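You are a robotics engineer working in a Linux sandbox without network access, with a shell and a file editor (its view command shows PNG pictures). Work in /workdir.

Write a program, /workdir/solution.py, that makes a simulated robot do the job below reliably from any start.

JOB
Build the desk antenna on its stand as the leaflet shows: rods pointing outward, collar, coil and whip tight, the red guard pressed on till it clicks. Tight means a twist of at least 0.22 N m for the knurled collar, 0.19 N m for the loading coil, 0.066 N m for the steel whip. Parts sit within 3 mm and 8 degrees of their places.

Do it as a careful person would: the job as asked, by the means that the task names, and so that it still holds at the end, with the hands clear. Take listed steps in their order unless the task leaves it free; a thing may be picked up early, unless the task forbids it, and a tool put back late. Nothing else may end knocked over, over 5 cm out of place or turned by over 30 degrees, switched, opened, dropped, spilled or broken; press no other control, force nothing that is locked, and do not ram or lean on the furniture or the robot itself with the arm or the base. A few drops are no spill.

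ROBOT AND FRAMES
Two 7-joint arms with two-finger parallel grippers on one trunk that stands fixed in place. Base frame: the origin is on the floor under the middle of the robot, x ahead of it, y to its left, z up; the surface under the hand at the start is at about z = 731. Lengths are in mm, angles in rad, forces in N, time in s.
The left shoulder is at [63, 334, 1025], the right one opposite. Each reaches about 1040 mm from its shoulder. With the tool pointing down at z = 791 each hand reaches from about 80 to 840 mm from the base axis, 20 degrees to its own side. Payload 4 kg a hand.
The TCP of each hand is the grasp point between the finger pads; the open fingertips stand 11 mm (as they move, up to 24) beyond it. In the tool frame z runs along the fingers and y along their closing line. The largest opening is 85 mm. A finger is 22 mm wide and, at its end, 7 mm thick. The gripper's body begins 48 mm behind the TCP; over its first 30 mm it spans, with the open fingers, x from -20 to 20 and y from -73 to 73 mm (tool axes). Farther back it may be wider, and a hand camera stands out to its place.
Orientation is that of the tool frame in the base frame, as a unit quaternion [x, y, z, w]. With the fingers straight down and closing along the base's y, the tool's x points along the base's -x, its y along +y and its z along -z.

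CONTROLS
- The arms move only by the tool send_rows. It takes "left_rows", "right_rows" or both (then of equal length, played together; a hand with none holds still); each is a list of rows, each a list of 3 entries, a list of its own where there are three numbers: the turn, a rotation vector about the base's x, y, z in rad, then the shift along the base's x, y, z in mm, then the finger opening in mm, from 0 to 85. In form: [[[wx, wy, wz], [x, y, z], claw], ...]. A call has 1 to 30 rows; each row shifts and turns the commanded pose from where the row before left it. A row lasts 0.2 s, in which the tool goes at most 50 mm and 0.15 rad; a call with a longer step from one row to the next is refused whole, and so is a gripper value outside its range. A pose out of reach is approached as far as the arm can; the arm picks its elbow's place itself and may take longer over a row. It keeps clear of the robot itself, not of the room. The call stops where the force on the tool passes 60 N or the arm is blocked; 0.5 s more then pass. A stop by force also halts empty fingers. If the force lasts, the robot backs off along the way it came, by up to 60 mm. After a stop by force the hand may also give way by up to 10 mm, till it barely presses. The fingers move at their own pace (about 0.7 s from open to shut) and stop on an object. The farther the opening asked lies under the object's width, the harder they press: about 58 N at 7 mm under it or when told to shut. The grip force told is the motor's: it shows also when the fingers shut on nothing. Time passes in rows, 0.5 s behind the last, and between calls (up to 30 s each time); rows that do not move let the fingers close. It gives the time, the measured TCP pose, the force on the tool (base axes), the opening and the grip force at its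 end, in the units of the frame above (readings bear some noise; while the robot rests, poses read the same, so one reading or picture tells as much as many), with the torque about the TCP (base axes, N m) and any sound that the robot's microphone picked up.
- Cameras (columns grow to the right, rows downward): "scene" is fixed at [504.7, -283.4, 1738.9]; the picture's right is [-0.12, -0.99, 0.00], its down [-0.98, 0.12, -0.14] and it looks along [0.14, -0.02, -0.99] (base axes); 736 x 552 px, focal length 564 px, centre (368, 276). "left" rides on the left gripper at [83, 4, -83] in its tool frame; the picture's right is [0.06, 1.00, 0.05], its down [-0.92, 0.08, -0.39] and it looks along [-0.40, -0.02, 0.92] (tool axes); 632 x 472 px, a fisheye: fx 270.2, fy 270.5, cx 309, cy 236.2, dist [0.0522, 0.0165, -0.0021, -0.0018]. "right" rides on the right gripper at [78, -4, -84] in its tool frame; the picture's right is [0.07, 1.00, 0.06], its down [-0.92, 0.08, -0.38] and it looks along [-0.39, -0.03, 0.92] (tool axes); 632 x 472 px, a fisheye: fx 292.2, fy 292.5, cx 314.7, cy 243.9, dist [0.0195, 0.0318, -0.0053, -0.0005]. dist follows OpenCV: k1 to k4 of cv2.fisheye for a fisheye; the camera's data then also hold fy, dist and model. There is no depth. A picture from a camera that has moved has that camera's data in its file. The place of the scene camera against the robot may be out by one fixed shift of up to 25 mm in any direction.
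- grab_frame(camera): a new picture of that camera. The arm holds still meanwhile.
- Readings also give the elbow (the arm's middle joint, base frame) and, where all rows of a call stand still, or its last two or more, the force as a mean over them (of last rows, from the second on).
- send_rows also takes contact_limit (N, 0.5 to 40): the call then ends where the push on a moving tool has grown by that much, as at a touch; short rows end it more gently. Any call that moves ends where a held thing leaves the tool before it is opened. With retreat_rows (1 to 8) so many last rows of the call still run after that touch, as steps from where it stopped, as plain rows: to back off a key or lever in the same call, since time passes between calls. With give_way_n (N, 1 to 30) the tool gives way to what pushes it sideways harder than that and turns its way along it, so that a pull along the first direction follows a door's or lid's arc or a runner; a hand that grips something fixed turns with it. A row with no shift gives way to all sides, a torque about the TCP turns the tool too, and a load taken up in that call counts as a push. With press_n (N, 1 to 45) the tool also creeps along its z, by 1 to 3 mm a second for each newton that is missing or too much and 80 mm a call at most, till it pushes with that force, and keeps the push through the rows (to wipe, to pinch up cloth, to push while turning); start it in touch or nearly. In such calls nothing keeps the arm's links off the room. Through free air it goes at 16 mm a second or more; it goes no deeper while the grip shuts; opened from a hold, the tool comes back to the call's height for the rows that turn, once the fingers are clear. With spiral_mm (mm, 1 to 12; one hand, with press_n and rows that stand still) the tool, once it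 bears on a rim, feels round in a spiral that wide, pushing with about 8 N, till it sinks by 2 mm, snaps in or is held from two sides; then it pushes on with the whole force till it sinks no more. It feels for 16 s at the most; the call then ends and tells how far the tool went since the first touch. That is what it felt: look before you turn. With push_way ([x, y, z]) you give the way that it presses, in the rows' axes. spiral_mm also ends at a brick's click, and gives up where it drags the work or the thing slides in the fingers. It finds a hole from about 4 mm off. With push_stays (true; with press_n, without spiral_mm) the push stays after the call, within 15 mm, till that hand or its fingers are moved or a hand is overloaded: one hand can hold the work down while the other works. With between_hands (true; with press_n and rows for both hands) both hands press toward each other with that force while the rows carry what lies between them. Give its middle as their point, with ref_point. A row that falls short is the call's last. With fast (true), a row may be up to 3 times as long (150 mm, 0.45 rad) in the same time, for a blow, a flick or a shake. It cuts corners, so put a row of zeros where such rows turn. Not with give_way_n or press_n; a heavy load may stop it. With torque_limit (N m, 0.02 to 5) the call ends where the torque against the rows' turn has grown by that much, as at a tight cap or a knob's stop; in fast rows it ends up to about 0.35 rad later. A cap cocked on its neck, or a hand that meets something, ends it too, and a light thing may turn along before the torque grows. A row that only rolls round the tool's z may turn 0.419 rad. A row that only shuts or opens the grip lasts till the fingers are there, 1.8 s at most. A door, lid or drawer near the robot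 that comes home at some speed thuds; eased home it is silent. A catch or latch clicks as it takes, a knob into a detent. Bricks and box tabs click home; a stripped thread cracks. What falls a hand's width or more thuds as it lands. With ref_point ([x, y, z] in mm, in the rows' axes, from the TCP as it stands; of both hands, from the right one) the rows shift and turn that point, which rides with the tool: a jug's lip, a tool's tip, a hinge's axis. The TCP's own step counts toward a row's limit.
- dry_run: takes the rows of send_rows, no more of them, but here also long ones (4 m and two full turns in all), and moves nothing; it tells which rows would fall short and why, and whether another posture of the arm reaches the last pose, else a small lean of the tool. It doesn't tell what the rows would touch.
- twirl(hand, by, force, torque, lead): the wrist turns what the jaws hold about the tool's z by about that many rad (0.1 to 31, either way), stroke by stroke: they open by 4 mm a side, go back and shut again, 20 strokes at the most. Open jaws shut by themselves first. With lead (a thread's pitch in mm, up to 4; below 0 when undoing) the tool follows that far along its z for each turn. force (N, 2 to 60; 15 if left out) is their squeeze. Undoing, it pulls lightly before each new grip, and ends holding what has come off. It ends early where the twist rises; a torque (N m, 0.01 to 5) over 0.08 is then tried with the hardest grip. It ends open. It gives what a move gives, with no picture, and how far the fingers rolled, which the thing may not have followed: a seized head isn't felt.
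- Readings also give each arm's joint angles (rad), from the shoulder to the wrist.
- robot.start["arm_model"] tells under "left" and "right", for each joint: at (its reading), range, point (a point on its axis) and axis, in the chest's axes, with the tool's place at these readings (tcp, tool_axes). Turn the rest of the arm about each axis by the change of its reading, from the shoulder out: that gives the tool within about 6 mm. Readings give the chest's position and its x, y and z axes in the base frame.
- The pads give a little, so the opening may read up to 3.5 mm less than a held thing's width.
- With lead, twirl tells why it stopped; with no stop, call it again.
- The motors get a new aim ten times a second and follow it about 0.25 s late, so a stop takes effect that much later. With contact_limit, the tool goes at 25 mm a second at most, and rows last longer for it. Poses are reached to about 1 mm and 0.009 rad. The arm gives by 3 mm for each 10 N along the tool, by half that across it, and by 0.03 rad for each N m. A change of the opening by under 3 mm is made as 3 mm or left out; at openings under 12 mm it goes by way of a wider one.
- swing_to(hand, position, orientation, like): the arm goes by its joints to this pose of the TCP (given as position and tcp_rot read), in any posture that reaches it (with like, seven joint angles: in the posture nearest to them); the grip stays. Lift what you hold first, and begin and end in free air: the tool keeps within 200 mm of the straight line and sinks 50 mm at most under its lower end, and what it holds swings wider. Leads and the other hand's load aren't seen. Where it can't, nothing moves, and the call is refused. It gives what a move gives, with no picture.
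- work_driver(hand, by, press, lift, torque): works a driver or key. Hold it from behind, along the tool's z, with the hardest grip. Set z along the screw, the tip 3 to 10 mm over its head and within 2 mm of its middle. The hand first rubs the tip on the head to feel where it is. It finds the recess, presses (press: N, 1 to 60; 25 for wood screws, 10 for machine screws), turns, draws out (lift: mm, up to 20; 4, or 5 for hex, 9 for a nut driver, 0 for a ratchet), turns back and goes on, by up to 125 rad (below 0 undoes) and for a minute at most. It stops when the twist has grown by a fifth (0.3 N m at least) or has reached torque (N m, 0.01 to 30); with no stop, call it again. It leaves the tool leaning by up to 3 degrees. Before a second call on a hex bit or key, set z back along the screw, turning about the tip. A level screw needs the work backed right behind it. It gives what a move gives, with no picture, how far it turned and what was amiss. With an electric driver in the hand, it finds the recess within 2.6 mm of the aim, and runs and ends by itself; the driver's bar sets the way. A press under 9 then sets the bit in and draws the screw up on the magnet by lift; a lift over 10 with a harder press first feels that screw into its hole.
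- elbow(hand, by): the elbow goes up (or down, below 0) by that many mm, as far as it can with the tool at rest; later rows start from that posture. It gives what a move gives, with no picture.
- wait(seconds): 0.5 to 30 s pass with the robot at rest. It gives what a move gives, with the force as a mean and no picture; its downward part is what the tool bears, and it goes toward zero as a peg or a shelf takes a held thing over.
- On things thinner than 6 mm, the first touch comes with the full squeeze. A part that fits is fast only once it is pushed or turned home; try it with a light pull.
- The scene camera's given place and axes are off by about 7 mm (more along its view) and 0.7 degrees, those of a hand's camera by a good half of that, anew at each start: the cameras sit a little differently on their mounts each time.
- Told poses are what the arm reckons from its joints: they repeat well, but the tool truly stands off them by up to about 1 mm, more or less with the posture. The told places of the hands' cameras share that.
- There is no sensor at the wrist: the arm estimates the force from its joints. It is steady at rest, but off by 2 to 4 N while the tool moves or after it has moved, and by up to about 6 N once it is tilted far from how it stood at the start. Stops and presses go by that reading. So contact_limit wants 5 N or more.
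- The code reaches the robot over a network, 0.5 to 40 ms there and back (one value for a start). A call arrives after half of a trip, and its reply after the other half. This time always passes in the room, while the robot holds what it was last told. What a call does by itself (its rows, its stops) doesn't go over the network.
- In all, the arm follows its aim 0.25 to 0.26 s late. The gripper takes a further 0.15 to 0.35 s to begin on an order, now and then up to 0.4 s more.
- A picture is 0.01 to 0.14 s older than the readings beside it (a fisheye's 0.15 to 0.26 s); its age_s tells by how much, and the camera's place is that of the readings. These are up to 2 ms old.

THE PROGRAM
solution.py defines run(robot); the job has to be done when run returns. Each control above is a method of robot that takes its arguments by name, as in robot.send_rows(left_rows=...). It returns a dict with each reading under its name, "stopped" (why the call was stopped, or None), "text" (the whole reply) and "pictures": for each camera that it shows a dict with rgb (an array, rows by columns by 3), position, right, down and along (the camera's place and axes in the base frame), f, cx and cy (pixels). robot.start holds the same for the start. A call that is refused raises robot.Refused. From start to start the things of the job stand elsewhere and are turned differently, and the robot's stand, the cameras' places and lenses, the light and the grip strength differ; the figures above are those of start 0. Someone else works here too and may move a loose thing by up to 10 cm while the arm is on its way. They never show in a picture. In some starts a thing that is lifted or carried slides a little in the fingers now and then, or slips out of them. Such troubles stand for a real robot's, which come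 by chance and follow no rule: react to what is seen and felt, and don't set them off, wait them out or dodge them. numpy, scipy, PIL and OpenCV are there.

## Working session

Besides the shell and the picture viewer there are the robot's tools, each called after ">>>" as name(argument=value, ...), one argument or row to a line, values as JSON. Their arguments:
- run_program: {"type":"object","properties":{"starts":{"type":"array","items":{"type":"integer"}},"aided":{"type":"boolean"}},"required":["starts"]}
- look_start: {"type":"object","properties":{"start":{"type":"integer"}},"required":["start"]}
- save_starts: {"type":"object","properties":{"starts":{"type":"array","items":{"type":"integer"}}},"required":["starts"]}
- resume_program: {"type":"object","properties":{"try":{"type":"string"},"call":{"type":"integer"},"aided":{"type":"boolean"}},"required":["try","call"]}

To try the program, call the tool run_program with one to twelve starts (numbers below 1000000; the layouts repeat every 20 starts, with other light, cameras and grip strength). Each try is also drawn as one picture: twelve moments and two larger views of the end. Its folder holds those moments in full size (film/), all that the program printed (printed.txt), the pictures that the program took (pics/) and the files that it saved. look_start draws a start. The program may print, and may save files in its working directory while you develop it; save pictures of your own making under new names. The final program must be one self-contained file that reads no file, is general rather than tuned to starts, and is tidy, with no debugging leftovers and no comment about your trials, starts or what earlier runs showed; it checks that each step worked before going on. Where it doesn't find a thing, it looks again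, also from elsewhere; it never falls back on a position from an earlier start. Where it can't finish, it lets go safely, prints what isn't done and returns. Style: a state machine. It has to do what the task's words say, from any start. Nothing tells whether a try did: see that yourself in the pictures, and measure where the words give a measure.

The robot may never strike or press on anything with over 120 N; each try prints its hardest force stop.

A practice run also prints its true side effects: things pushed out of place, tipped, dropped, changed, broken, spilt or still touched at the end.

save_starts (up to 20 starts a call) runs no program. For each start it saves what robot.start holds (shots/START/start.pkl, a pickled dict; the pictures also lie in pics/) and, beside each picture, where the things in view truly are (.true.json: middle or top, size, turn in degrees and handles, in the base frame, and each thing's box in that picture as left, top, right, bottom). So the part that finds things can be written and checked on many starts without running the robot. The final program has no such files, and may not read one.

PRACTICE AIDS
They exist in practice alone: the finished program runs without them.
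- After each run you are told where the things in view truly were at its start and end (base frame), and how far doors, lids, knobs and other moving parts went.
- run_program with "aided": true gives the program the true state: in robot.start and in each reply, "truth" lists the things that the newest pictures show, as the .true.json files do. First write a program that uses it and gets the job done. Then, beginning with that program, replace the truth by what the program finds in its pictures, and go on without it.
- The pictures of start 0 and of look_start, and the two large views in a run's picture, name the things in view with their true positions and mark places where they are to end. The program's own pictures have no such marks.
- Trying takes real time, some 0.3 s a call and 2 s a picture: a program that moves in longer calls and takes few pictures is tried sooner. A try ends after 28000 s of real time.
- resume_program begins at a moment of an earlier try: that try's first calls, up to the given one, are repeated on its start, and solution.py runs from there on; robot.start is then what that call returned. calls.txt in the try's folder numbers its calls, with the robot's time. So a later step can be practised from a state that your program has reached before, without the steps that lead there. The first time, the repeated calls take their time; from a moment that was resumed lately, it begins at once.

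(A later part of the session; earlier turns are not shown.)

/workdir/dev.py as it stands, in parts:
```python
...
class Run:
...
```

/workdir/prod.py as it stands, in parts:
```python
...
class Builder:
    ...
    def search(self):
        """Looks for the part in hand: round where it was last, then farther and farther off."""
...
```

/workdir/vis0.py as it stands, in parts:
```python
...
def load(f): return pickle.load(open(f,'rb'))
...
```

```bash
cd /workdir && cat src/h_plan.py src/c_kit.py; cat devtail.py; cat build.sh lg.sh sh.sh
```

```text
# ---------------------------------------------------------------- choosing a hold

@dataclass(frozen=True, eq=False)
class Grip:
    """A place on a part that the pads can take, at the nominal size."""
    centre: tuple
    width: float
    floor: float = 0.0      # the pads stay above this height on the part while it is mounted
    leans: tuple = ()       # least and most angle in degrees of the fingers to its axis for mounting
    axes: tuple = ()        # the lines on which the fingers can close; any, if the part is round


GRIPS = {
    SLEEVE: [Grip((0, 0, 41), 31, 20, (30, 45)), Grip((0, 0, 11), 31), Grip((6, 0, 26), 52, axes=(EZ,))],
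    HUB: [Grip((0, 0, 11), 64, 1.5, (25, 45), (EX, EY)), Grip((4, 0, 5), 64, axes=(EY,))],
    ROD: [Grip((4.5, 0, 22), 14, 15.7, (0, 35), (EY,)), Grip((0, 0, 15), 14, axes=(EY,)), Grip((4, 0, 4), 14, axes=(EY,)),
          Grip((4, 4, 13), 26, axes=(EZ,)), Grip((4, -4, 13), 26, axes=(EZ,)),
          Grip((35, 0, 21), 3.2, axes=(EY, EZ)), Grip((70, 0, 21), 3.2, axes=(EY, EZ))],
    DISC: [Grip((0, 0, 6), 54, 1, (0, 30)), Grip((0, 0, 3), 54)],
    COLLAR: [Grip((0, 0, 9), 29.5, 2, (0, 0)), Grip((0, 0, 10.5), 29.5), Grip((8, 0, 7), 14, axes=(EZ,))],
    INSULATOR: [Grip((0, 0, 12), 24, 2.5, (0, 35)), Grip((0, 0, 14), 24), Grip((6, 0, 9), 18, axes=(EZ,))],
    COIL: [Grip((0, 0, 24), 25.7, 6, (0, 20)), Grip((0, 0, 35), 25.7), Grip((0, 0, 8), 25.7), Grip((0, 0, 25.5), 51, axes=(EZ,))],
    WHIP: [Grip((0, 0, 25), 16, 8, (0, 35)), Grip((0, 0, 8), 16), Grip((0, 0, 50), 4.6), Grip((0, 0, 80), 4.6)],
    GUARD: [Grip((0, 0, 9), 14, -20, (0, 90)), Grip((0, 0, 4), 14), Grip((0, 0, 9), 18, axes=(EZ,))],
}
HOVER = 45.0                # how high the hand waits over a part, and how high it lifts it
STEEPEST = 66 * DEG         # the most that the hand leans at the table


@dataclass(frozen=True, eq=False)
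class Plan:
    cost: float
    hold: Pose              # the tool in the part's frame
    width: float
    opening: float
    targets: list           # poses of the part that will do
    tipped: Pose            # where the closing pads bring the part, in its own frame


def hold_axes(thing, grip):
    """The tool's axes, in a thing's frame, with which it can come at a grip from above."""
    up = thing.pose.R[2]
    if grip.axes:
        lines = [side * axis for axis in grip.axes for side in (-1, 1)]
    elif abs(up[2]) > 0.97:
        lines = [level(angle * DEG) for angle in range(0, 360, 15)]
    else:
        lines = [level(bearing(up) + (side + off) * DEG) for side in (-90, 90) for off in (0, -15, 15)]
    for closing in lines:
        first = -EZ if abs(closing[2]) < 0.9 else -EX
        for pitch in np.arange(0, 360, 5) * DEG:
            fingers = first * math.cos(pitch) + np.cross(closing, first) * math.sin(pitch)
            if -fingers @ up > math.cos(STEEPEST):
                yield np.column_stack([np.cross(closing, fingers), closing, fingers])


def deepest_hold(centre, width, R, floors):
    """The hold that covers a grip's centre best with the pads above some planes, and by how much it does."""
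    aside = np.arange(-7.0, 8.0)
    depth = np.full(len(aside), 11.0)
    for normal, height in floors:
        x, y, z = normal @ R
        room = centre @ normal + aside * x - 11 * abs(x) - (width / 2 + 12) * abs(y) - height
        depth = np.minimum(depth, room / max(-z, 1e-3))
    cover = np.minimum(depth, 11 - abs(aside))
    best = (cover - 0.2 * abs(aside)).argmax()
    return Pose(centre + R @ [aside[best], 0, depth[best] - fingertip(width)], R), cover[best]


def centred(hold, planned):
    """A hold as it is once the closing pads have pushed the part to their middle and squared it."""
    centre = planned(fingertip(20) * EZ)
    hold = hold.turned(turn_onto(hold.R[:, 1], planned.R[:, 1]), centre)
    return hold.shifted(planned.R[:, 1] * ((centre - hold.p) @ planned.R[:, 1]))


def column_costs(tools, rise, opening, obstacles):
    """The cost of coming straight down onto each tool pose from a height."""
    costs = np.maximum(strain(tools), strain([tool.shifted(rise * EZ) for tool in tools]))
    usable = np.flatnonzero(np.isfinite(costs))
    if len(usable):
        heights = np.linspace(0, rise, 2 + int(rise / 22))
        gaps = obstacles.clearance([tools[i].shifted(h * EZ) for i in usable for h in heights], opening)
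        costs[usable] += excess(gaps.reshape(len(usable), -1).min(1), 9, 0.8)
    return costs


def placings(hold, targets, rise, opening, obstacles):
    """The targets that can be reached with a hold, with their costs, the best first."""
    tools = [target * hold for target in targets]
    later = np.arange(len(tools)) // 24 * 0.4
    easiest = np.argsort(strain(tools) + later)[:40]
    costs = column_costs([tools[i] for i in easiest], rise, opening, obstacles) + later[easiest]
    return [(costs[i], targets[easiest[i]]) for i in np.argsort(costs) if np.isfinite(costs[i])]


def best_plan(thing, targets, rise, mounting, obstacles, scale, shunned, tipped=Pose(np.zeros(3))):
    """The cheapest way to hold a thing both where it lies and at one of some targets; None if there is none."""
    thing, hull = Thing(thing.kind, thing.pose * tipped), thing.kind.shape.hull * scale
    itself = Obstacles(hull, -np.inf)
    up, up_then = thing.pose.R[2], targets[0].R[2]
    foot = (hull @ up).min() + 13.5 * scale * (thing.kind is WHIP and up[2] > 0.9)      # over the rim of its holder
    options = []
    for rank, grip in enumerate(GRIPS[thing.kind]):
        if mounting and not grip.leans:
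            continue
        least, most = np.array(grip.leans) * DEG if mounting else (0, STEEPEST)
        floors = [(up, foot + 1.6), (up_then, grip.floor * scale if mounting else (hull @ up_then).min() + 2)]
        width, holds, costs = grip.width * scale, [], []
        for R in hold_axes(thing, grip):
            lean, lean_then = (math.acos(np.clip(-R[:, 2] @ u, -1, 1)) for u in (up, up_then))
            if least - 0.01 < lean_then < most + 0.01:
                hold, cover = deepest_hold(np.array(grip.centre) * scale, width, R, floors)
                if cover > 0.5 and itself.gaps(hold(HAND_BODY[None, :, :3]), HAND_BODY[:, 3])[0] > 1.5:
                    tried = sum(length(turn_vector(R @ other.R.T)) < 0.3 for other in shunned)
                    holds.append(hold)
                    costs.append(3 * lean ** 2 + 3 * lean_then ** 2 + 12 * abs(R[:, 1] @ up)
                                 + 0.6 * float(excess(cover, 5, 0.5)) + 8 * tried + rank + 12 * (width < 6))
        for spare, penalty in ((16, 0), (8, 3)) if holds else ():
            opening = min(width + spare, OPEN)
            here = column_costs([thing.pose * hold for hold in holds], HOVER, opening, obstacles)
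            options += [Plan(a + b + penalty, hold, width, opening, targets, tipped)
                        for a, b, hold in zip(costs, here, holds) if np.isfinite(b)]
    best, known = None, {}
    for option in sorted(options, key=lambda plan: plan.cost):
        if best and option.cost >= best.cost:
            break
        hold = option.hold
        alike = thing.kind.folds == 0 and abs(up_then[2]) > 0.9
        key = tuple(np.round([*hold.R[2], hold.p[2]] if alike else [*hold.R.ravel(), *hold.p], 2))
        if key not in known:
            known[key] = min([np.inf, *(cost for cost, _ in placings(hold, targets, rise, option.width + 8, obstacles))])
        if option.cost + known[key] < (best.cost if best else np.inf):
            best = replace(option, cost=option.cost + known[key])
    return best


# ---------------------------------------------------------------- the kit

ALONG_ROD = Pose(21.0 * EZ, turn(90 * DEG * EY))
SOCKETS = [21.5 * level(i * 90 * DEG) for i in range(4)]


def centred_box(x, y, z0, z1, colour=None, at=np.zeros(3), sharp=True):
    return Box(at + [-x / 2, -y / 2, z0], at + [x / 2, y / 2, z1], colour, sharp)


@dataclass(frozen=True, eq=False)
class Kind:
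    name: str
    folds: int              # how many turns about its axis look the same; 0 for a round thing
    colour: str             # the blob that it makes in a picture: its colour,
    height: float           # the height of its middle
    size: float             # and its radius
    shape: Shape


STAND = Kind('stand', 4, 'black', 20, 60, Shape(
    [Cone(0, 19, 60, colour='black'), Cone(19, 22, 60, 57, 'black', rims=(1,)), Cone(22, 76, 11, rims=(1,)),
     centred_box(14.5, 14.5, 76, 92), Cone(92, 131, 4.8, rims=()), Cone(131, 161.5, 2.8, rims=(1,))], step=3.0))
SLEEVE = Kind('sleeve', 0, 'copper', 28, 20, Shape(
    [Cone(0, 52, 15.5, colour='copper')], [Cone(0, 50.5, 11.7), Cone(50.5, 52, 11.7, 13.4, rims=(1,))]))
HUB = Kind('hub', 4, 'blue', 11, 27, Shape(
    [centred_box(64, 20.8, 0, 18, 'blue'), centred_box(20.8, 64, 0, 18, 'blue'),
     centred_box(28, 28, 0, 18, 'blue', sharp=False)],
    [centred_box(15.2, 15.2, 0, 18), *(centred_box(15, 15, 4, 17.2, at=at) for at in SOCKETS),
     *(centred_box(18, 18, 17.2, 18, at=at, sharp=False) for at in SOCKETS)]))
ROD = Kind('rod', 1, 'yellow', 15, 11, Shape(
    [centred_box(14, 14, 0, 26, 'yellow'), Cone(7, 16, 3.3, colour='yellow', rims=(1,), frame=ALONG_ROD),
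     Cone(16, 88.5, 1.6, rims=(), frame=ALONG_ROD), Cone(88.5, 98.3, 2.5, colour='black', frame=ALONG_ROD)]))
DISC = Kind('disc', 0, 'pale', 8, 27, Shape(
    [Cone(0, 7.8, 27, colour='pale'), Cone(7.8, 14, 12.8, colour='pale')], [Cone(0, 14, 5.3)]))
COLLAR = Kind('collar', 0, 'yellow', 9, 15, Shape([Cone(0, 14, 14.7, colour='yellow')], [Cone(0, 14, 5.3)]))
INSULATOR = Kind('insulator', 0, 'pale', 15, 12, Shape(
    [Cone(0, 18, 12, colour='pale')], [Cone(0, 16.7, 3.5), Cone(16.7, 18, 3.5, 5, rims=())]))
COIL = Kind('coil', 0, 'wound', 22, 15, Shape(
    [Cone(0, 8, 13, colour='black', rims=(0,)), Cone(8, 36, 13, colour='wound', rims=()),
     Cone(36, 41, 13, colour='black', rims=(1,)), Cone(41, 44, 13, 8.5, 'black', rims=(1,)),
     Cone(44, 51, 2.5, rims=(1,))], [Cone(0, 10, 3.5, rims=(0,))], step=1.4))
WHIP = Kind('whip', 0, 'steel', 17, 11, Shape(
    [Cone(0, 30, 8), Cone(30, 36, 8, 2.3, rims=()), Cone(36, 92, 2.3, rims=(1,))]))
HOLDER = Kind('whip holder', 0, 'grey', 6, 24, Shape(
    [Cone(0, 6, 24, colour='grey'), Cone(6, 19, 11, colour='grey')]))
WHIP_IN_HOLDER = Pose(6.0 * EZ)
FULL_HOLDER = Kind('whip in its holder', 0, 'grey', 6, 24, Shape(
    [*HOLDER.shape.solids, *(Cone(*s.z, *s.r, rims=s.rims, frame=WHIP_IN_HOLDER) for s in WHIP.shape.solids)]))
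GUARD = Kind('guard', 0, 'red', 9, 9, Shape(
    [Cone(0, 15.3, 7, colour='red', rims=(0,)), Cone(15.3, 18, 7, 4.2, 'red', rims=(1,))],
    [Cone(0, 10, 2.8, rims=(0,))], step=1.0))


@dataclass(eq=False)
class Thing:
    kind: Kind
    pose: Pose



# ======== development only
import sys,time,pickle,traceback,os
np.set_printoptions(suppress=True,precision=1,linewidth=200)
_run=run
TN={'stand':'antenna stand','sleeve':'copper sleeve','hub':'cross hub','rod':'radial rod','disc':'clamp disc','collar':'knurled collar','insulator':'insulator','coil':'loading coil','whip':'steel whip','guard':'tip guard'}
class Spy:
    def __init__(s,r):
        s.r=r; s.start=r.start; s.Refused=r.Refused; s.n=0; s.truth=r.start.get('truth') or []; s.f=open('replies.pkl','wb'); s.keep('start',{},r.start)
        s.dropped=set(); s.rng=np.random.default_rng(int(time.time()*1e6)%2**32); s.state=None
    def keep(s,name,k,a):
        a=dict(a); a['pictures']={c:{x:y for x,y in p.items() if x!='rgb'} for c,p in (a.get('pictures') or {}).items()}; pickle.dump((name,k,a),s.f); s.f.flush()
    B=rel=None
    def watch(s,a):
        B=s.B
        if not(B and B.hold): s.rel=None; return ''
        T=[x for x in s.truth if x['name']==TN[B.part.kind.name]]
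        if not T: return ''
        tool=Pose(np.array(a['right_position']),Rotation.from_quat(a['right_tcp_rot']).as_matrix()); c=(tool*B.hold.inverse())(B.part.kind.shape.middle*B.scale)
        x=min(T,key=lambda x:length(x['centre']-c)); rel=tool.inverse()(x['centre']); out=f"| z{x['foot_top_z'][0]:.0f} y{x['yaw']:.0f} t{x['tilt']}"
        if s.rel is None or B.arm.asked>0: s.rel=rel
        elif length(rel-s.rel)>2: out+=f"\n! SLID {B.part.kind.name} call {s.n} {tool.R@(rel-s.rel)} t{x['tilt']}"; s.rel=rel
        return out
    def __getattr__(s,name):
        def call(**k):
            B=s.B
            if DROPS and name=='send_rows' and B and B.hold and s.state=='carry' and len(k.get('right_rows',()))>=10 and len(B.mounted) not in s.dropped:
                s.dropped.add(len(B.mounted))
                if s.rng.random()<DROPS.get(B.part.kind.name,0):
                    rows=k['right_rows']; i=int(s.rng.integers(0,len(rows)-6))
                    call(right_rows=rows[:i]+[[r[0],r[1],min(85,B.plan.width+10)] for r in rows[i:i+5]]); a=dict(call(right_rows=[[[0,0,0],[0,0,0],0]]))
                    print('! INJECTED DROP',B.part.kind.name,'call',s.n,'height',round(B.held_pose().p[2]-B.bench.table+sum(r[1][2] for r in rows[:i+1]))); a['stopped']='the held thing left the tool'; return a
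            s.n+=1
            try: a=getattr(s.r,name)(**k)
            except s.Refused as e: print('  #',s.n,name,'REFUSED',e); s.keep(name,k,{'refused':str(e)}); raise
            s.keep(name,k,a)
            if name=='grab_frame': s.truth=a.get('truth') or []; print('  #',s.n,'pic')
            elif name=='dry_run':
                if any('would fall short' in x for x in a): print('  #',s.n,'SHORT',a['text'][29:200])
            else:
                s.truth=a.get('truth') or []
                o={x:y for x,y in k.items() if not x.endswith('rows') and x!='push_way'}
                ex={x[:30]:y for x,y in a.items() if not x.startswith(('left_','right_','chest','stopped','stops')) and 'joints allow' not in x and x not in('text','pictures','truth','clock')}
                if 'left_rows' in k: print('  #',s.n,'LEFT',len(k['left_rows']),o,a['left_position'],a['left_ft_force'],a['left_joint angles'],'RF',a['right_ft_force'],a['stopped'],ex); return a
                print('  #',s.n,a['clock'],len(k.get('right_rows',())),*[f'{x[:7]}={y}' for x,y in o.items()],np.array(a['right_position']),'F',np.array(a['right_ft_force']),'T',a['right_wrist_torque'][2],'w',a['right_grip_width'],int(a['right_grip_force']),'q',np.array(a['right_joint angles'])[[2,4,5,6]],(a['stopped'] or '').replace('(right hand)','').split(';')[0][:110],ex or '',s.watch(a))
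            return a
        return call
def verr(B,t):
    c=t.pose(t.kind.shape.middle*B.scale); T=[x for x in B.arm.robot.truth if x['name']==TN.get(t.kind.name)]
    if not T: return ''
    x=min(T,key=lambda x:length(x['centre']-c)); return f"{t.kind.name[:4]}{c-x['centre']} y{x['yaw']:.0f} t{x['tilt']}"
def wrapm(name,after=None):
    f=getattr(Builder,name)
    def g(B,*a,**k):
        B.arm.robot.B=B
        state=name.upper() in State.__members__
        if state:
            B.arm.robot.state=name
            print('>',name,B.step.kind.name,'call',B.arm.robot.n,'cpu',round(time.process_time()),'wall',round(time.time()-T0))
            if B.stand is not None and B.room.things[1:]: snap(B,name)
        r=f(B,*a,**k)
        if after: print('=',name,after(B,r))
        return r
    setattr(Builder,name,g)
class P_(pickle.Pickler):
    def persistent_id(s,o):
        if isinstance(o,Kind): return [k for k,v in globals().items() if v is o][0]
        if isinstance(o,type) and globals().get(o.__name__) is o and o.__module__==__name__: return o.__name__
class U_(pickle.Unpickler):
    def persistent_load(s,i): return globals()[i]
def snap(B,name):
    os.makedirs('snap',exist_ok=True)
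    if getattr(B,'_cl',None)!=id(B.room.clutter): B._cl=id(B.room.clutter); np.savez_compressed('snap/room.npz',c=B.room.clutter,b=B.room.bare)
    d={k:v for k,v in vars(B).items() if k not in('arm','helper','room','views','_cl') and not isinstance(v,View)}
    P_(open(f'snap/{B.arm.robot.n}_{name}.pkl','wb')).dump((d,B.room.things,B.arm.asked))
def unsnap(B,f):
    d,things,asked=U_(open(f,'rb')).load(); vars(B.bench).update(vars(d.pop('bench'))); vars(B).update(d); B.room.things=things; B.arm.asked=asked
    z=np.load(os.path.dirname(f)+'/room.npz'); B.room.clutter,B.room.bare=z['c'],z['b']
def held(B): return verr(B,Thing(B.part.kind,B.held_pose())) if B.hold else ''
AFTER={'survey':lambda B,r:(round(B.bench.table,1),round(B.scale,3),verr(B,B.stand)),
 'calibrate':lambda B,r:(B.bench.mount.p,round(B.bench.table,1),round(B.scale,3),verr(B,B.stand)),
 'find':lambda B,r:f"{B.bench.mount.p} {B.bench.table:.1f} {B.scale:.3f} yaw {bearing(B.stand.pose.R[:,0])/DEG:.1f} "+' '.join(f'{t.kind.name[:4]}{t.pose.p[:2].astype(int)}{match(t,nearest_views(B.views,t.pose.p,4)):.2f}' for t in B.room.things),
 'choose':lambda B,r:B.part and B.plan and f"{B.part.kind.name} {B.part.pose.p} mount={B.mounting} cost {B.plan.cost:.1f} lean {length(lean_of(B.part.pose*B.plan.hold))/DEG:.0f}>{length(lean_of(B.plan.targets[0]*B.plan.hold))/DEG:.0f} open+{B.plan.opening-B.plan.width:.0f}",
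 'update_hold':lambda B,r:f"{B.hold.p-B.plan.hold.p} {held(B)}",
 'steady':lambda B,r:f"{len(B.helper.way_back)} {B.helper.arm.tool.p} z{10*B.helper.arm.tool.R[:,2]} x{10*B.helper.arm.tool.R[:,0]} F{B.helper.arm.force} q{B.helper.arm.reading('joint angles')}",
 'locate_stand':lambda B,r:f"{r} {B.stand.pose.p} {verr(B,B.stand)} "+(f"hub {B.mounted[1].pose.p} {bearing(B.mounted[1].pose.R[:,0])/DEG:.1f} {verr(B,B.mounted[1])}" if B.step.kind is ROD else ''),
 'lower':lambda B,r:f'above {r:.1f} {B.held_pose().p}',
 'screw':lambda B,r:f'{B.gauge.twist(1)[0]:.2f} turns {B.turns:.2f} above {B.above:.1f} {held(B)} {verr(B,B.stand)}',
 'tighten':lambda B,r:f'{r.name} n {len(B.gauge.loaded)} twist {B.gauge.twist(len(B.gauge.loaded))[0]:.2f} last3 {B.gauge.twist(3)[0]:.2f} sd {np.std(B.gauge.idle):.3f} grip {B.arm.strength:.0f} {held(B)} {verr(B,B.stand)}',
 'stroke':lambda B,r:np.array(r)/DEG,
 'examine':lambda B,r:r,
 'search':lambda B,r:B.part and f'{B.part.pose.p} up {B.part.pose.R[2]*10} {verr(B,B.part)}',
 'release':lambda B,r:' '.join(verr(B,t) for t in [B.stand]+[t for t in B.mounted[:-1] if t.kind in(COLLAR,COIL)]+B.mounted[-1:])}
for _n in {s.name.lower() for s in State}-{'done'}|set(AFTER):
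    if hasattr(Builder,_n): wrapm(_n,AFTER.get(_n))
_match=match
def match(t,views,*a):
    r=_match(t,views,*a); who=sys._getframe(1).f_code.co_name
    if who in('pick','in_place','tell_ends','calibrate','look_alike') or t.kind is HOLDER: print('   match',who,t.kind.name,round(float(r),2))
    return r
_sp=settle_pose
def settle_pose(t,views):
    r=_sp(t,views); print('= settle_pose',t.kind.name,round(float(r),2),t.pose.p,t.pose.R[2]*10); return r
_uf=Arm.unflip
def unflip(a):
    print('! UNFLIP',a.side,a.robot.n,a.reading('joint angles')); _uf(a); print('! ->',a.reading('joint angles'))
Arm.unflip=unflip
RESUME=None
DROPS={}
def run(robot):
    global T0
    T0=time.time(); out=sys.stdout; sys.stdout=open('log.txt','w',buffering=1)
    spy=Spy(robot)
    if RESUME and robot.start['clock']>0:
        n,name=os.path.basename(RESUME)[:-4].split('_',1); spy.n=int(n)
        def survey(B): unsnap(B,RESUME); return State[name.upper()]
        Builder.survey=survey
    try: _run(spy)
    except Exception: traceback.print_exc(file=sys.stdout)
    finally: sys.stdout=out
    print(open('log.txt').read().splitlines()[-1][:150])
#!/bin/sh
# build.sh -> prod.py ; build.sh dev [snapfile] -> solution.py with logging (optionally resuming) ; build.sh final -> solution.py = prod.py
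cd /workdir; cat src/[a-z]_*.py > prod.py
[ "$1" = dev ] && cat prod.py devtail.py > solution.py
[ -n "$2" ] && echo "RESUME='/workdir/$2'" >> solution.py
[ "$1" = final ] && cp prod.py solution.py
python3 -c "import prod,solution"
#!/bin/sh
# short digest of runs
for d in "$@"; do echo "== $d $(grep -c 'in place$' $d/log.txt) placed; $(grep '^>' $d/log.txt | tail -1)"; grep -v -e '^  #' -e '^[>=]' -e 'in place$' -e '   match' -e '^! SLID' $d/log.txt | cut -c1-150 | uniq -c | sed 's/^ *1 //' | tail -${N:-14}; done
#!/bin/sh
# sh.sh run from to : log lines between two call numbers
awk -v a=$2 -v b=$3 '/^  # /{n=$2} n>=a && n<=b' runs/$1/log.txt | sed -e 's/q \[[^]]*\]//' -e 's/ cpu.*//' -e 's/  */ /g' -e 's/stopped in row/@/' -e 's/the force on the tool changed by as much as was asked/touch/' | cut -c1-${W:-170}
```

```bash
cd /workdir && head -30 runs/028_start103/log.txt | cut -c1-260; echo ...; cat t49.py; cat dev.py | head -80
```

```text
> survey sleeve call 0 cpu 0 wall 0
  # 1 LEFT 1 {} [539.9, 60.0, 1064.8] [0.0, 0.1, -0.1] [0.321, 0.632, -0.417, 0.96, 0.241, 1.592, 2.484] RF [0.0, 0.0, 0.0] None {}
  # 3 LEFT 30 {} [474.8, 414.0, 1080.4] [0.8, -0.9, 1.5] [-0.063, 0.094, 0.204, 1.679, -0.091, 1.133, 0.335] RF [0.1, 0.1, 0.1] None {}
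  # 4 LEFT 4 {} [469.7, 439.8, 1079.6] [1.6, -0.5, 0.5] [-0.101, 0.091, 0.248, 1.689, -0.119, 1.121, 0.211] RF [0.5, 0.2, 0.3] None {}
  # 6 16.2 30 [ 429.8 -721.1 1042.5] F [ 1.3 -1.6  0.6] T -0.06 w 85.2 0 q [2.4 0.4 1.5 0.6]   
  # 7 17.4 3 [ 430.  -721.3  999.8] F [-0.3  0.2  0.9] T -0.12 w 85.2 0 q [2.4 0.4 1.4 0.5]   
  # 8 pic
  # 10 20.0 10 [ 450.1 -400.  1000.5] F [ 0.3 -0.6  0.6] T 0.0 w 85.2 0 q [ 2.3  0.3  1.2 -0.1]   
  # 11 pic
  # 13 22.9 11 [ 450.7  -59.7 1000. ] F [ 1.1 -1.6  1.9] T -0.04 w 85.2 0 q [ 2.   0.6  1.4 -1.1]   
  # 14 pic
  # 15 SHORT row 2, 3, 4, 5 (row 2: joint 1 at its end (1 is at the shoulder); short by 14.0 mm and 0.035 rad; another posture of the arm reaches the last pose)
  # 16 SHORT row 3, 4, 5, 6 (row 3: joint 1 at its end (1 is at the shoulder); short by 23.0 mm and 0.052 rad; another posture of the arm reaches the last pose)
  # 17 SHORT row 4, 5, 6, 7 (row 4: joint 1 at its end (1 is at the shoulder); short by 37.0 mm and 0.07 rad; another posture of the arm reaches the last pose)
  # 18 SHORT row 3, 4, 5, 6, 7 (row 3: joint 1 at its end (1 is at the shoulder); short by 17.0 mm and 0.035 rad; another posture of the arm reaches the last pose)
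  # 19 SHORT row 3, 4, 5, 6, 7, 8 (row 3: joint 1 at its end (1 is at the shoulder); short by 9.0 mm and 0.0 rad; another posture of the arm reaches the last pose)
  # 20 SHORT row 3, 4, 5, 6, 7, 8, 9 (row 3: joint 1 at its end (1 is at the shoulder); short by 10.0 mm and 0.017 rad; another posture of the arm reaches the last pose)
  # 21 SHORT row 3, 4, 5, 6, 8, 9, 10, 11, 12 (row 3: joint 1 at its end (1 is at the shoulder); short by 22.0 mm and 0.0 rad; another posture of the arm reaches the last pose)
  # 22 SHORT row 3, 4, 5, 16, 17, 18, 19, 20 (row 3: joint 1 at its end (1 is at the shoulder); short by 8.0 mm and 0.0 rad; another posture of the arm reaches the last pose)
  # 23 SHORT row 2, 3, 4, 5 (row 2: joint 1 at its end (1 is at the shoulder); short by 14.0 mm and 0.035 rad; another posture of the arm reaches the last pose)
  # 24 SHORT row 3, 4, 5, 6 (row 3: joint 1 at its end (1 is at the shoulder); short by 18.0 mm and 0.035 rad; another posture of the arm reaches the last pose)
  # 25 SHORT row 4, 5, 6, 7 (row 4: joint 1 at its end (1 is at the shoulder); short by 27.0 mm and 0.035 rad; another posture of the arm reaches the last pose)
  # 26 SHORT row 4, 5, 6, 7 (row 4: joint 1 at its end (1 is at the shoulder); short by 39.0 mm and 0.035 rad; another posture of the arm reaches the last pose)
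  # 27 SHORT row 4, 5, 6, 7, 8 (row 4: joint 1 at its end (1 is at the shoulder); short by 19.0 mm and 0.017 rad; another posture of the arm reaches the last pose)
  # 28 SHORT row 4, 5, 6, 7, 8, 10, 11 (row 4: joint 1 at its end (1 is at the shoulder); short by 11.0 mm and 0.0 rad; another posture of the arm reaches the last pose)
  # 29 SHORT row 4, 5, 6, 7, 12, 13, 14 (row 4: joint 1 at its end (1 is at the shoulder); short by 36.0 mm and 0.017 rad; another posture of the arm reaches the last pose)
  # 30 SHORT row 4, 5, 6, 16, 17, 18, 19, 20, 21 (row 4: joint 1 at its end (1 is at the shoulder); short by 30.0 mm and 0.017 rad; another posture of the arm reaches the last pose)
  # 31 SHORT row 3, 4, 5, 6 (row 3: joint 1 at its end (1 is at the shoulder); short by 14.0 mm and 0.035 rad; another posture of the arm reaches the last pose)
  # 32 SHORT row 4, 5, 6, 7 (row 4: joint 1 at its end (1 is at the shoulder); short by 23.0 mm and 0.052 rad; another posture of the arm reaches the last pose)
  # 33 SHORT row 5, 6, 7, 8 (row 5: joint 1 at its end (1 is at the shoulder); short by 37.0 mm and 0.07 rad; another posture of the arm reaches the last pose)
...
from dev import *
import re
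for name in ('026_start0','027_start7','027_start4','027_start15'):
    R=Run(name); ns=[n for n,c in enumerate(R.calls) if c[0]=='dry_run' and 'fall short' in c[2]['text']]
    for n in [n for n in ns if n-1 not in ns][:2]:
        c=R.calls[n]; side=list(c[1])[0][:-5]; prev=[x for x in R.calls[:n] if 'right_position' in x[2]][-1][2]
        st=re.findall(r'^> (\w+ \w+) call (\d+)',open(R.dir+'/log.txt').read(),re.M); st=[a for a,b in st if int(b)<n][-1]
        print(name,n,st,c[2]['text'][:230]); p=Pose(np.array(prev[side+'_position']),Rotation.from_quat(prev[side+'_tcp_rot']).as_matrix()); P=[p]
        for w,d,_ in c[1][side+'_rows']: P.append(Pose(P[-1].p+d,turn(np.array(w))@P[-1].R))
        k=int(re.search(r'row (\d+)',c[2]['text']).group(1)); _,j,u=postures(P)
        print('   left',prev['left_position'],prev['left_elbow'],'n',len(P)-1)
        for i in (0,k-1,k,len(P)-1): print('  ',i,P[i].p.round(),(lean_of(P[i])/DEG).round(),round(spin_of(P[i])/DEG),j[:,u[:,i].argmin(),i])
import os
os.environ['OMP_NUM_THREADS']=os.environ['OPENBLAS_NUM_THREADS']='1'
from prod import *
import pickle,glob,time,sys
np.set_printoptions(suppress=True,precision=2,linewidth=170)
NAMES={'antenna stand':STAND,'copper sleeve':SLEEVE,'cross hub':HUB,'radial rod':ROD,'clamp disc':DISC,'knurled collar':COLLAR,'insulator':INSULATOR,'loading coil':COIL,'steel whip':WHIP,'tip guard':GUARD}
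def loadview(f,bench):
    p,l=pickle.load(open(f,'rb'))[:2]
    v=View(p,Pose(np.array(l['right_position']),Rotation.from_quat(l['right_tcp_rot']).as_matrix()),l['right_grip_width'],bench); v.name=f.split('/')[-1][:-4]; return v
def views_of(run,bench,pat='*'): return [loadview(f,bench) for f in sorted(glob.glob(f'runs/{run}/p*_{pat}.pkl'))]
def truth_things(T):
    st=[t for t in T if t['name']=='antenna stand'][0]; Z=st['foot_top_z'][0]; s=st['size'][2]/162; out=[]
    for t in T:
        k=NAMES.get(t['name'])
        if not k: continue
        c=np.array(t['centre'],float); R=turn(EZ*t['yaw']*DEG)
        if t['tilt']>45: R=R@turn(EY*90*DEG); p=c-R[:,2]*k.shape.high[2]*s/2; p[2]=Z+k.shape.high[0]*s
        else:
            p=np.array([c[0],c[1],Z+(6*s if k is WHIP else 0)])
            if k is ROD: p-=45*s*R[:,0]
        out.append(Thing(k,Pose(p,R)))
    return out,Z,s
def overlay(v,things,centre,half,size=300,dots=True):
    c=v.project(np.array(centre)); h=half*v.focal[0]/length(centre-v.camera.p); k=size/2/h
    M=np.array([[k,0,size/2-k*c[0]],[0,k,size/2-k*c[1]]]); im=cv2.warpAffine(np.clip(v.rgb,0,255).astype(np.uint8),M,(size,size),flags=cv2.INTER_CUBIC)
    for t in things if dots else ():
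        for u in v.edges(t)[1]:
            q=M@[*u,1]; cv2.circle(im,(int(q[0]*16),int(q[1]*16)),14,(0,255,0),-1,cv2.LINE_AA,4)
    return im
def sheet(f,ims,cols):
    ims=list(ims); ims+=[ims[0]*0]*(-len(ims)%cols)
    cv2.imwrite(f,np.vstack([np.hstack(ims[i:i+cols]) for i in range(0,len(ims),cols)])[...,::-1])
KINDS={k.name:k for k in (*NAMES.values(),HOLDER)}
def cal(n):
    (p,R,z,s),th=pickle.load(open(f'v/cal{n}.pkl','rb')); b=Bench(Pose(p,R),z,s)
    return b,[Thing(KINDS[k],Pose(p,R)) for k,p,R in th],views_of(f'011_start{n}',b)
def rectify(v,frame,ra,rb,ppm,gain=1,grid=10):
    u=np.arange(ra[0],ra[1],1/ppm);w=np.arange(rb[1],rb[0],-1/ppm)
    X=frame(np.stack([*np.meshgrid(u,w),np.zeros((len(w),len(u)))],-1))
    im=np.clip(gain*sample(v.rgb,v.project(X)),0,255).astype(np.uint8)
    if grid:
        for g in range(int(np.ceil(ra[0]/grid))*grid,int(ra[1]),grid): im[::5,int(round((g-ra[0])*ppm))]=(0,255,255) if g else (255,0,0)
        for g in range(int(np.floor(rb[1]/grid))*grid,int(rb[0]),-grid): im[int(round((rb[1]-g)*ppm)),::5]=(0,255,255) if g else (255,0,0)
    return im
class Run:
    def __init__(s,name):
        s.dir='runs/'+name; s.calls=[]; f=open(s.dir+'/replies.pkl','rb')
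        while True:
            try: s.calls.append(pickle.load(f))
            except Exception: break
        import re; m=re.search(r"^RESUME='.*/(\d+)_",open(s.dir+'/solution.py').read(),re.M); s.off=int(m.group(1)) if m else 0
        s.calls=[None]*s.off+s.calls
        g=[i for i,c in enumerate(s.calls) if c and c[0]=='grab_frame']; fs=sorted(glob.glob(s.dir+'/pics/*_right.png'),key=lambda f:int(f.split('/')[-1].split('_')[0]))
        s.pics=dict(zip(g,fs[len(fs)-len(g):]))
    def state(s,n):
        fs=sorted(glob.glob(s.dir+'/snap/*.pkl'),key=lambda f:(int(f.split('/')[-1].split('_')[0]),os.path.getmtime(f))); f=[f for f in fs if int(f.split('/')[-1].split('_')[0])<=n][-1]
        class U(pickle.Unpickler):
            def persistent_load(u,i): return globals()[i]
        d,things,asked=U(open(f,'rb')).load()
        class R: start=[c for c in s.calls[:n+1] if c and 'right_position' in c[2]][-1][2]
        R.dry_run=lambda *a,**k:{}
        B=Builder(R()); vars(B.bench).update(vars(d.pop('bench'))); vars(B).update(d); B.room.things=things; B.arm.asked=asked
        z=np.load(s.dir+'/snap/room.npz'); B.room.clutter,B.room.bare=z['c'],z['b']; return B
    def view(s,n,bench):
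        p=dict(s.calls[n][2]['pictures']['right']); p['rgb']=cv2.imread(s.pics[n])[...,::-1]
        l=[c for c in s.calls[:n+1] if c and 'right_position' in c[2]][-1][2]
        return View(p,Pose(np.array(l['right_position']),Rotation.from_quat(l['right_tcp_rot']).as_matrix()),l['right_grip_width'],bench)
    def truth(s,n):
        T=list(s.calls[n][2].get('truth') or [])
        for c in s.calls[:n][::-1]:
            if c and any(t['name']=='antenna stand' for t in T): break
            if c: T+=[t for t in c[2].get('truth') or [] if t['name']=='antenna stand']
        return T
def whole(v,things=(),k=1.0):
    im=np.clip(v.rgb,0,255).astype(np.uint8); im=cv2.resize(im,None,fx=k,fy=k,interpolation=cv2.INTER_AREA)
    for t in things:
        for u in v.edges(t)[1]: cv2.circle(im,(int(u[0]*16*k),int(u[1]*16*k)),8,(0,255,0),-1,cv2.LINE_AA,4)
    return im
```

```bash
cd /workdir && cat > t51.py <<'E'
from dev import *
import re
seen={}
for d in sorted(glob.glob('runs/0[12]*')):
    if not os.path.exists(d+'/replies.pkl'): continue
    try: c=pickle.load(open(d+'/replies.pkl','rb'))
    except Exception: continue
    a=c[2]
    if a.get('clock',1)>0: continue
    seen[int(d.split('start')[1])]=a
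for f in glob.glob('shots/*/start.pkl'):
    seen.setdefault(int(f.split('/')[1]),pickle.load(open(f,'rb')))
for n,a in sorted(seen.items()):
    print(n,'R',np.array(a['right_position']).round(),np.array(a['right_joint angles']),np.array(a['right_elbow']).round(),'L',np.array(a['left_position']).round(),np.array(a['left_joint angles']))
m=seen[0]['arm_model']
for s in('right','left'):
    print(s)
    for j in (m[s]['joints'] if isinstance(m[s],dict) and 'joints' in m[s] else m[s]): print(j)
E
python3 t51.py
```

```text
0 R [ 546. -469. 1013.] [ 0.25  0.61  0.96  1.33 -0.49  1.44 -2.46] [ 300. -277. 1366.] L [ 543.  -15. 1068.] [ 0.62  0.73 -0.    0.71  0.    1.7   2.52]
1 R [ 423. -487. 1084.] [ 0.26  0.25  0.88  1.53 -0.19  1.45 -2.52] [ 166. -309. 1432.] L [ 543.  -20. 1068.] [ 0.63  0.74  0.02  0.69 -0.01  1.71  2.52]
2 R [ 431. -474. 1084.] [ 0.35  0.27  0.95  1.52 -0.22  1.46 -2.52] [ 172. -298. 1429.] L [ 451.  -88. 1086.] [ 0.83  0.67  0.04  0.78 -0.02  1.7   2.34]
3 R [ 480. -404. 1046.] [ 0.63  0.48  1.25  1.54 -0.45  1.45 -2.5 ] [ 226. -222. 1396.] L [ 375.   22. 1050.] [ 0.71  0.33 -0.09  1.45  0.03  1.36  2.34]
4 R [ 468. -549. 1013.] [-0.09  0.43  0.62  1.48 -0.25  1.31 -2.41] [ 237. -352. 1406.] L [ 542.  -39. 1065.] [ 0.62  0.79 -0.1   0.62  0.07  1.74  2.46]
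5 R [ 393. -596. 1042.] [-0.46  0.29  0.29  1.53 -0.09  1.33 -2.38] [ 167. -390. 1427.] L [ 543.  -19. 1061.] [ 0.63  0.74  0.01  0.72 -0.01  1.68  2.52]
6 R [ 414. -561. 1099.] [-0.15  0.28  0.59  1.4  -0.16  1.51 -2.4 ] [ 177. -355. 1428.] L [ 452.  -85. 1078.] [ 0.83  0.66  0.05  0.81 -0.03  1.67  2.35]
7 R [ 442. -386. 1063.] [ 0.82  0.39  1.38  1.62 -0.39  1.46 -2.54] [ 181. -216. 1411.] L [ 542.   36. 1085.] [ 0.43  0.66 -0.29  0.81  0.18  1.68  2.5 ]
8 R [ 447. -601. 1016.] [-0.36  0.42  0.38  1.44 -0.16  1.31 -2.39] [ 221. -397. 1408.] L [ 373.  -51. 1000.] [ 0.99  0.47  0.18  1.4  -0.08  1.28  2.33]
9 R [ 427. -459. 1061.] [ 0.5   0.29  1.12  1.62 -0.27  1.4  -2.49] [ 177. -277. 1426.] L [ 374.  -41. 1021.] [ 0.98  0.44  0.18  1.37 -0.08  1.33  2.34]
10 R [ 420. -502. 1084.] [ 0.18  0.25  0.83  1.52 -0.18  1.46 -2.49] [ 168. -318. 1431.] L [ 373.  -51. 1002.] [ 0.99  0.47  0.18  1.39 -0.09  1.29  2.33]
11 R [ 414. -559. 1099.] [-0.15  0.28  0.59  1.4  -0.15  1.51 -2.41] [ 176. -354. 1428.] L [ 376.  -19. 1018.] [ 0.69  0.42 -0.21  1.43  0.09  1.3   2.23]
12 R [ 368. -550. 1085.] [-0.27  0.16  0.43  1.57 -0.07  1.43 -2.44] [ 126. -354. 1440.] L [ 375.  -32. 1086.] [ 0.86  0.41  0.02  1.22 -0.01  1.52  2.29]
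13 R [ 414. -471. 1081.] [ 0.47  0.25  1.09  1.58 -0.22  1.44 -2.5 ] [ 161. -289. 1431.] L [ 451.  -87. 1039.] [ 0.83  0.66  0.04  0.94 -0.02  1.54  2.34]
14 R [ 381. -573.  994.] [-0.41  0.28  0.31  1.71 -0.09  1.16 -2.4 ] [ 165. -382. 1429.] L [ 376.  -15. 1015.] [ 0.86  0.4   0.06  1.45 -0.02  1.29  2.33]
15 R [ 449. -475. 1061.] [ 0.3   0.32  0.92  1.53 -0.26  1.41 -2.51] [ 194. -297. 1422.] L [ 376.   -1. 1018.] [ 0.53  0.41 -0.42  1.46  0.17  1.3   2.18]
16 R [ 432. -455. 1099.] [ 0.5   0.28  1.12  1.5  -0.25  1.51 -2.52] [ 171. -279. 1428.] L [ 374.  -46. 1018.] [ 0.99  0.45  0.18  1.36 -0.08  1.33  2.33]
17 R [ 437. -523. 1095.] [ 0.06  0.3   0.76  1.41 -0.21  1.51 -2.46] [ 190. -329. 1425.] L [ 453.  -80. 1098.] [ 0.83  0.66  0.08  0.76 -0.05  1.73  2.36]
18 R [ 435. -460. 1057.] [ 0.41  0.29  1.    1.6  -0.25  1.39 -2.52] [ 179. -287. 1426.] L [ 376.  -23. 1051.] [ 0.99  0.4   0.24  1.35 -0.1   1.41  2.39]
19 R [ 404. -486. 1096.] [-0.01  0.16  0.5   1.54 -0.07  1.46 -2.62] [ 129. -337. 1440.] L [ 452.  -84. 1073.] [ 0.83  0.65  0.05  0.84 -0.03  1.65  2.35]
22 R [ 360. -464. 1004.] [ 0.    0.1   0.47  1.91 -0.05  1.15 -2.66] [ 103. -336. 1443.] L [ 452.  -87. 1040.] [ 0.84  0.66  0.05  0.94 -0.03  1.55  2.34]
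28 R [ 513. -579. 1023.] [-0.16  0.55  0.62  1.26 -0.31  1.42 -2.39] [ 280. -372. 1381.] L [ 451.  -91. 1032.] [ 0.65  0.7  -0.4   0.94  0.26  1.54  2.17]
38 R [ 457. -602. 1063.] [-0.28  0.44  0.53  1.29 -0.22  1.47 -2.35] [ 232. -385. 1405.] L [ 453.  -80. 1026.] [ 0.82  0.65  0.04  1.   -0.03  1.49  2.35]
48 R [ 446. -492. 1078.] [ 0.19  0.3   0.81  1.48 -0.22  1.45 -2.51] [ 190. -313. 1425.] L [ 543.  -24. 1077.] [ 0.64  0.76  0.02  0.64 -0.01  1.75  2.52]
100 R [ 476. -409. 1058.] [ 0.64  0.48  1.3   1.52 -0.46  1.49 -2.47] [ 225. -219. 1396.] L [ 376.  -10. 1018.] [ 0.86  0.39  0.06  1.45 -0.02  1.3   2.34]
101 R [ 418. -468. 1078.] [ 0.48  0.26  1.1   1.59 -0.23  1.44 -2.5 ] [ 164. -286. 1430.] L [ 452.  -84. 1031.] [ 0.82  0.65  0.03  0.97 -0.02  1.51  2.34]
102 R [ 344. -531.  987.] [-0.24  0.16  0.44  1.9  -0.08  1.1  -2.43] [ 127. -353. 1440.] L [ 454.  -74. 1083.] [ 0.81  0.64  0.05  0.84 -0.03  1.67  2.36]
103 R [ 419. -347. 1086.] [ 2.   -0.58  1.4   1.63  0.57  1.61  2.53] [ 164. -531. 1379.] L [ 540.   60. 1065.] [ 0.32  0.63 -0.42  0.96  0.24  1.59  2.48]
104 R [ 437. -584. 1024.] [-0.32  0.38  0.4   1.49 -0.15  1.31 -2.41] [ 207. -385. 1415.] L [375. -16. 988.] [ 0.69  0.44 -0.21  1.5   0.1   1.22  2.23]
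105 R [ 492. -570. 1045.] [-0.12  0.49  0.66  1.3  -0.3   1.45 -2.39] [ 260. -360. 1394.] L [ 454.  -69. 1046.] [ 0.81  0.63  0.03  0.98 -0.02  1.54  2.37]
106 R [ 455. -624. 1020.] [-0.37  0.47  0.44  1.36 -0.2   1.35 -2.33] [ 239. -406. 1398.] L [ 455.  -68. 1096.] [ 0.8   0.63  0.02  0.81 -0.01  1.7   2.36]
108 R [ 366. -553. 1001.] [-0.31  0.22  0.4   1.77 -0.09  1.17 -2.41] [ 147. -364. 1435.] L [ 373.  -44. 1050.] [ 0.98  0.43  0.17  1.29 -0.07  1.42  2.33]
111 R [ 258. -380. 1052.] [-1.38 -0.37 -0.72  2.03 -0.24  1.4  -2.4 ] [  23. -177. 1415.] L [374. -43. 997.] [ 0.76  0.47 -0.16  1.41  0.08  1.26  2.21]
112 R [ 430. -651. 1008.] [-0.51  0.47  0.33  1.39 -0.15  1.31 -2.29] [ 224. -428. 1400.] L [ 452.  -86. 1063.] [ 0.83  0.66  0.05  0.87 -0.03  1.62  2.35]
right
at
range
point
axis
slides
tcp
tool_axes
left
at
range
point
axis
slides
tcp
tool_axes
```

```bash
cd /workdir && cat > t52.py <<'E'
from dev import *
import re
a=Run('028_start103').calls[0][2]['arm_model']
for s in('right','left'):
    print(s)
    for k,v in a[s].items(): print(' ',k,v)
for name in sys.argv[1:]:
    R=Run(name); ns=[n for n,c in enumerate(R.calls) if c[0]=='dry_run' and 'fall short' in c[2]['text']]
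    st0=re.findall(r'^> (\w+ \w+) call (\d+)',open(R.dir+'/log.txt').read(),re.M)
    firsts=[n for n in ns if n-1 not in ns]
    for n in firsts[:14]:
        m=n
        while m+1 in ns: m+=1
        c=R.calls[n]; side=list(c[1])[0][:-5]; prev=[x for x in R.calls[:n] if 'right_position' in x[2]][-1][2]
        st=[a for a,b in st0 if int(b)<n][-1]
        print(name,n,'x',m-n+1,st,side,re.search(r'\(row.*',c[2]['text']).group(0)[:150],'\n     at',prev[side+'_position'],prev[side+'_joint angles'],'left',prev['left_position'])
E
python3 t52.py 028_start100 028_start101 028_start104 028_start108 028_start112
```

```text
right
  at [2.00224, -0.58329, 1.39923, 1.6345, 0.57491, 1.61076, 2.52985]
  range [[-3.05433, 3.05433], [-2.19911, 2.19911], [-3.05433, 3.05433], [0.03491, 2.53073], [-3.05433, 3.05433], [-2.04204, 2.04204], [-3.05433, 3.05433]]
  point [[60.0, -330.0, -128.4], [64.9, -327.8, 0.0], [119.1, -430.3, 175.6], [164.4, -531.3, 354.6], [332.0, -407.7, 366.6], [418.6, -347.0, 370.9], [418.7, -346.8, 203.4]]
  axis [[0.0, 0.0, 1.0], [-0.9083, -0.4183, 0.0], [-0.2304, 0.5003, -0.8346], [-0.499, 0.6756, 0.5427], [-0.8191, -0.5722, -0.0407], [-0.5727, 0.8198, -0.0007], [-0.001, 0.0002, 1.0]]
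  slides [False, False, False, False, False, False, False]
  tcp [418.8, -346.9, 61.4]
  tool_axes [[-1.0, 0.002, -0.001], [0.002, 1.0, -0.0002], [0.001, -0.0002, -1.0]]
left
  at [0.32132, 0.63094, -0.41661, 0.95958, 0.24068, 1.59174, 2.48273]
  range [[-3.05433, 3.05433], [-2.19911, 2.19911], [-3.05433, 3.05433], [0.03491, 2.53073], [-3.05433, 3.05433], [-2.04204, 2.04204], [-3.05433, 3.05433]]
  point [[60.0, 330.0, -128.4], [61.7, 335.1, 0.0], [181.5, 302.0, 169.9], [295.4, 257.9, 341.3], [456.3, 125.4, 347.3], [539.9, 60.4, 349.6], [539.9, 60.1, 182.2]]
  axis [[0.0, 0.0, -1.0], [0.3158, 0.9488, 0.0], [0.5597, -0.1863, 0.8075], [0.5988, 0.7645, -0.2387], [0.7903, -0.6123, 0.0217], [0.6125, 0.7905, -0.0004], [0.0004, -0.0007, -1.0]]
  slides [False, False, False, False, False, False, False]
  tcp [539.9, 60.0, 40.1]
  tool_axes [[-1.0, 0.0004, -0.0004], [0.0004, 1.0, -0.0007], [0.0004, -0.0007, -1.0]]
028_start100 272 x 640 steady collar left (row 10: the arm would meet the other arm; short by 7.0 mm and 0.017 rad; another posture of the arm reaches the last pose) 
     at [470.3, 440.9, 1079.7] [0.387, 0.108, 0.812, 1.7, -0.206, 1.134, 0.304] left [470.3, 440.9, 1079.7]
028_start100 1151 x 512 steady coil left (row 12: the arm would meet the other arm; short by 37.0 mm and 0.052 rad; another posture of the arm reaches the last pose) 
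     at [470.6, 439.8, 1079.7] [-0.675, 0.11, -0.394, 1.677, -0.033, 1.103, 0.122] left [470.6, 439.8, 1079.7]
028_start100 1812 x 128 steady whip left (row 12: the arm would meet the other arm; short by 7.0 mm and 0.017 rad; another posture of the arm reaches the last pose) 
     at [469.1, 440.2, 1079.1] [-0.382, 0.094, -0.061, 1.688, -0.086, 1.108, 0.173] left [469.1, 440.2, 1079.1]
028_start101 387 x 160 release collar left (row 1: the arm would meet the other arm; short by 47.0 mm and 0.087 rad; another posture of the arm reaches the last pose) 
     at [528.8, -348.8, 1079.0] [1.527, 0.881, 0.656, 1.18, 0.925, 0.443, -1.08] left [528.8, -348.8, 1079.0]
028_start101 549 x 128 pick insulator right (row 15: the arm would meet the other arm; short by 4.0 mm and 0.035 rad; no clear posture reaches the last pose from here; it does with the tool turn 
     at [685.6, -422.4, 951.6] [0.108, 0.932, 0.759, 0.827, -0.59, 1.555, -1.227] left [528.9, -348.9, 1079.0]
028_start101 680 x 128 search insulator right (row 20: the arm would meet the other arm; short by 5.0 mm and 0.052 rad; no clear posture reaches the last pose from here; it does with the tool turn 
     at [685.6, -422.2, 996.3] [0.073, 0.913, 0.756, 0.698, -0.581, 1.679, -1.269] left [528.9, -348.9, 1079.0]
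028_start101 814 x 384 search insulator right (row 5: the arm would meet the other arm; short by 5.0 mm and 0.052 rad; no clear posture reaches the last pose from here; it does with the tool turne 
     at [755.7, -305.2, 897.3] [-0.304, 0.897, -0.428, 1.112, 0.01, 0.88, 1.639] left [528.9, -349.1, 1078.9]
028_start101 1201 x 384 search insulator right (row 3: the arm would meet the other arm; short by 2.0 mm and 0.105 rad; no clear posture reaches the last pose from here; it does with the tool turne 
     at [762.4, -206.7, 828.3] [0.113, 0.946, 0.14, 1.171, -0.59, 0.778, -0.723] left [528.9, -349.1, 1078.9]
028_start101 1588 x 129 search insulator right (row 7: the arm would meet the other arm; short by 11.0 mm and 0.105 rad; no clear posture reaches the last pose from here; it does with the tool turn 
     at [759.1, -238.7, 916.3] [0.133, 0.958, 0.192, 0.77, -0.309, 1.278, -0.489] left [528.9, -349.1, 1078.9]
028_start101 1732 x 128 search insulator right (row 4: the arm would meet the other arm; short by 22.0 mm and 0.07 rad; no clear posture reaches the last pose from here; it does with the tool turne 
     at [530.3, -261.5, 901.4] [-0.052, 0.525, -0.452, 1.745, 0.532, 0.895, -1.194] left [528.9, -349.1, 1078.9]
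028_start101 1869 x 3 search insulator right (row 3: the arm would meet the other arm; short by 26.0 mm and 0.0 rad; another posture of the arm reaches the last pose) 
     at [651.8, -214.8, 931.0] [-0.318, 0.983, -1.037, 1.073, 0.62, 1.356, 1.051] left [529.0, -348.9, 1078.8]
028_start101 1874 x 384 search insulator right (row 9: the arm would meet the other arm; short by 22.0 mm and 0.105 rad; no clear posture reaches the last pose from here; it does with the tool turn 
     at [520.0, -289.6, 1031.1] [-0.852, 0.616, -1.292, 1.555, 0.417, 1.204, 1.121] left [487.9, -372.3, 1083.7]
028_start101 2261 x 384 search insulator right (row 20: the arm would meet the other arm; short by 3.0 mm and 0.105 rad; no clear posture reaches the last pose from here; it does with the tool turn 
     at [755.3, -306.9, 897.2] [-0.559, 1.075, -1.058, 1.161, 0.682, 0.911, 1.269] left [480.2, -378.8, 1082.2]
028_start101 2648 x 384 search insulator right (row 3: the arm would meet the other arm; short by 9.0 mm and 0.035 rad; no clear posture reaches the last pose from here; it does with the tool turne 
     at [740.1, -350.7, 902.3] [-0.387, 1.044, -0.84, 0.883, 0.59, 1.267, 0.836] left [480.3, -378.7, 1082.3]
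028_start101 3046 x 448 carry insulator right (row 9: the arm would meet the other arm; short by 28.0 mm and 0.017 rad; another posture of the arm reaches the last pose) 
     at [806.1, -225.1, 813.8] [-0.017, 1.656, -2.285, 0.719, 2.389, 1.761, -0.75] left [480.4, -378.6, 1082.2]
028_start101 3510 x 416 carry insulator right (row 5: the arm would meet the other arm; short by 8.0 mm and 0.017 rad; another posture of the arm reaches the last pose) 
     at [804.4, -223.1, 814.9] [-0.035, 1.686, -2.126, 0.915, 2.45, 1.773, -1.173] left [480.4, -378.7, 1082.2]
028_start101 3944 x 3 carry insulator right (row 9: the arm would meet the other arm; short by 5.0 mm and 0.017 rad; another posture of the arm reaches the last pose) 
     at [804.2, -228.2, 813.8] [-0.258, 1.74, -2.213, 1.028, 2.112, 1.573, -0.056] left [480.4, -378.6, 1082.2]
028_start104 400 x 128 pick collar right (row 23: joint 7 at its end (1 is at the shoulder); short by 0.0 mm and 0.087 rad; another posture of the arm reaches the last pose) 
     at [531.8, -179.7, 800.2] [-0.017, 1.011, 0.328, 1.728, 1.854, -1.36, -0.372] left [470.4, 440.8, 1080.0]
028_start108 744 x 116 pick coil right (row 13: joint 6, 7 at its end (1 is at the shoulder); short by 2.0 mm and 0.122 rad; another posture of the arm reaches the last pose) 
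     at [476.6, -215.1, 813.5] [0.686, 0.929, -0.253, 1.873, -1.976, -1.274, 0.29] left [469.4, 441.1, 1079.9]
028_start112 639 x 412 steady whip left (row 15: the arm would meet the other arm; short by 21.0 mm and 0.052 rad; another posture of the arm reaches the last pose) 
     at [470.6, 438.8, 1079.9] [0.41, 0.103, 0.819, 1.705, -0.188, 1.127, 0.284] left [470.6, 438.8, 1079.9]
```

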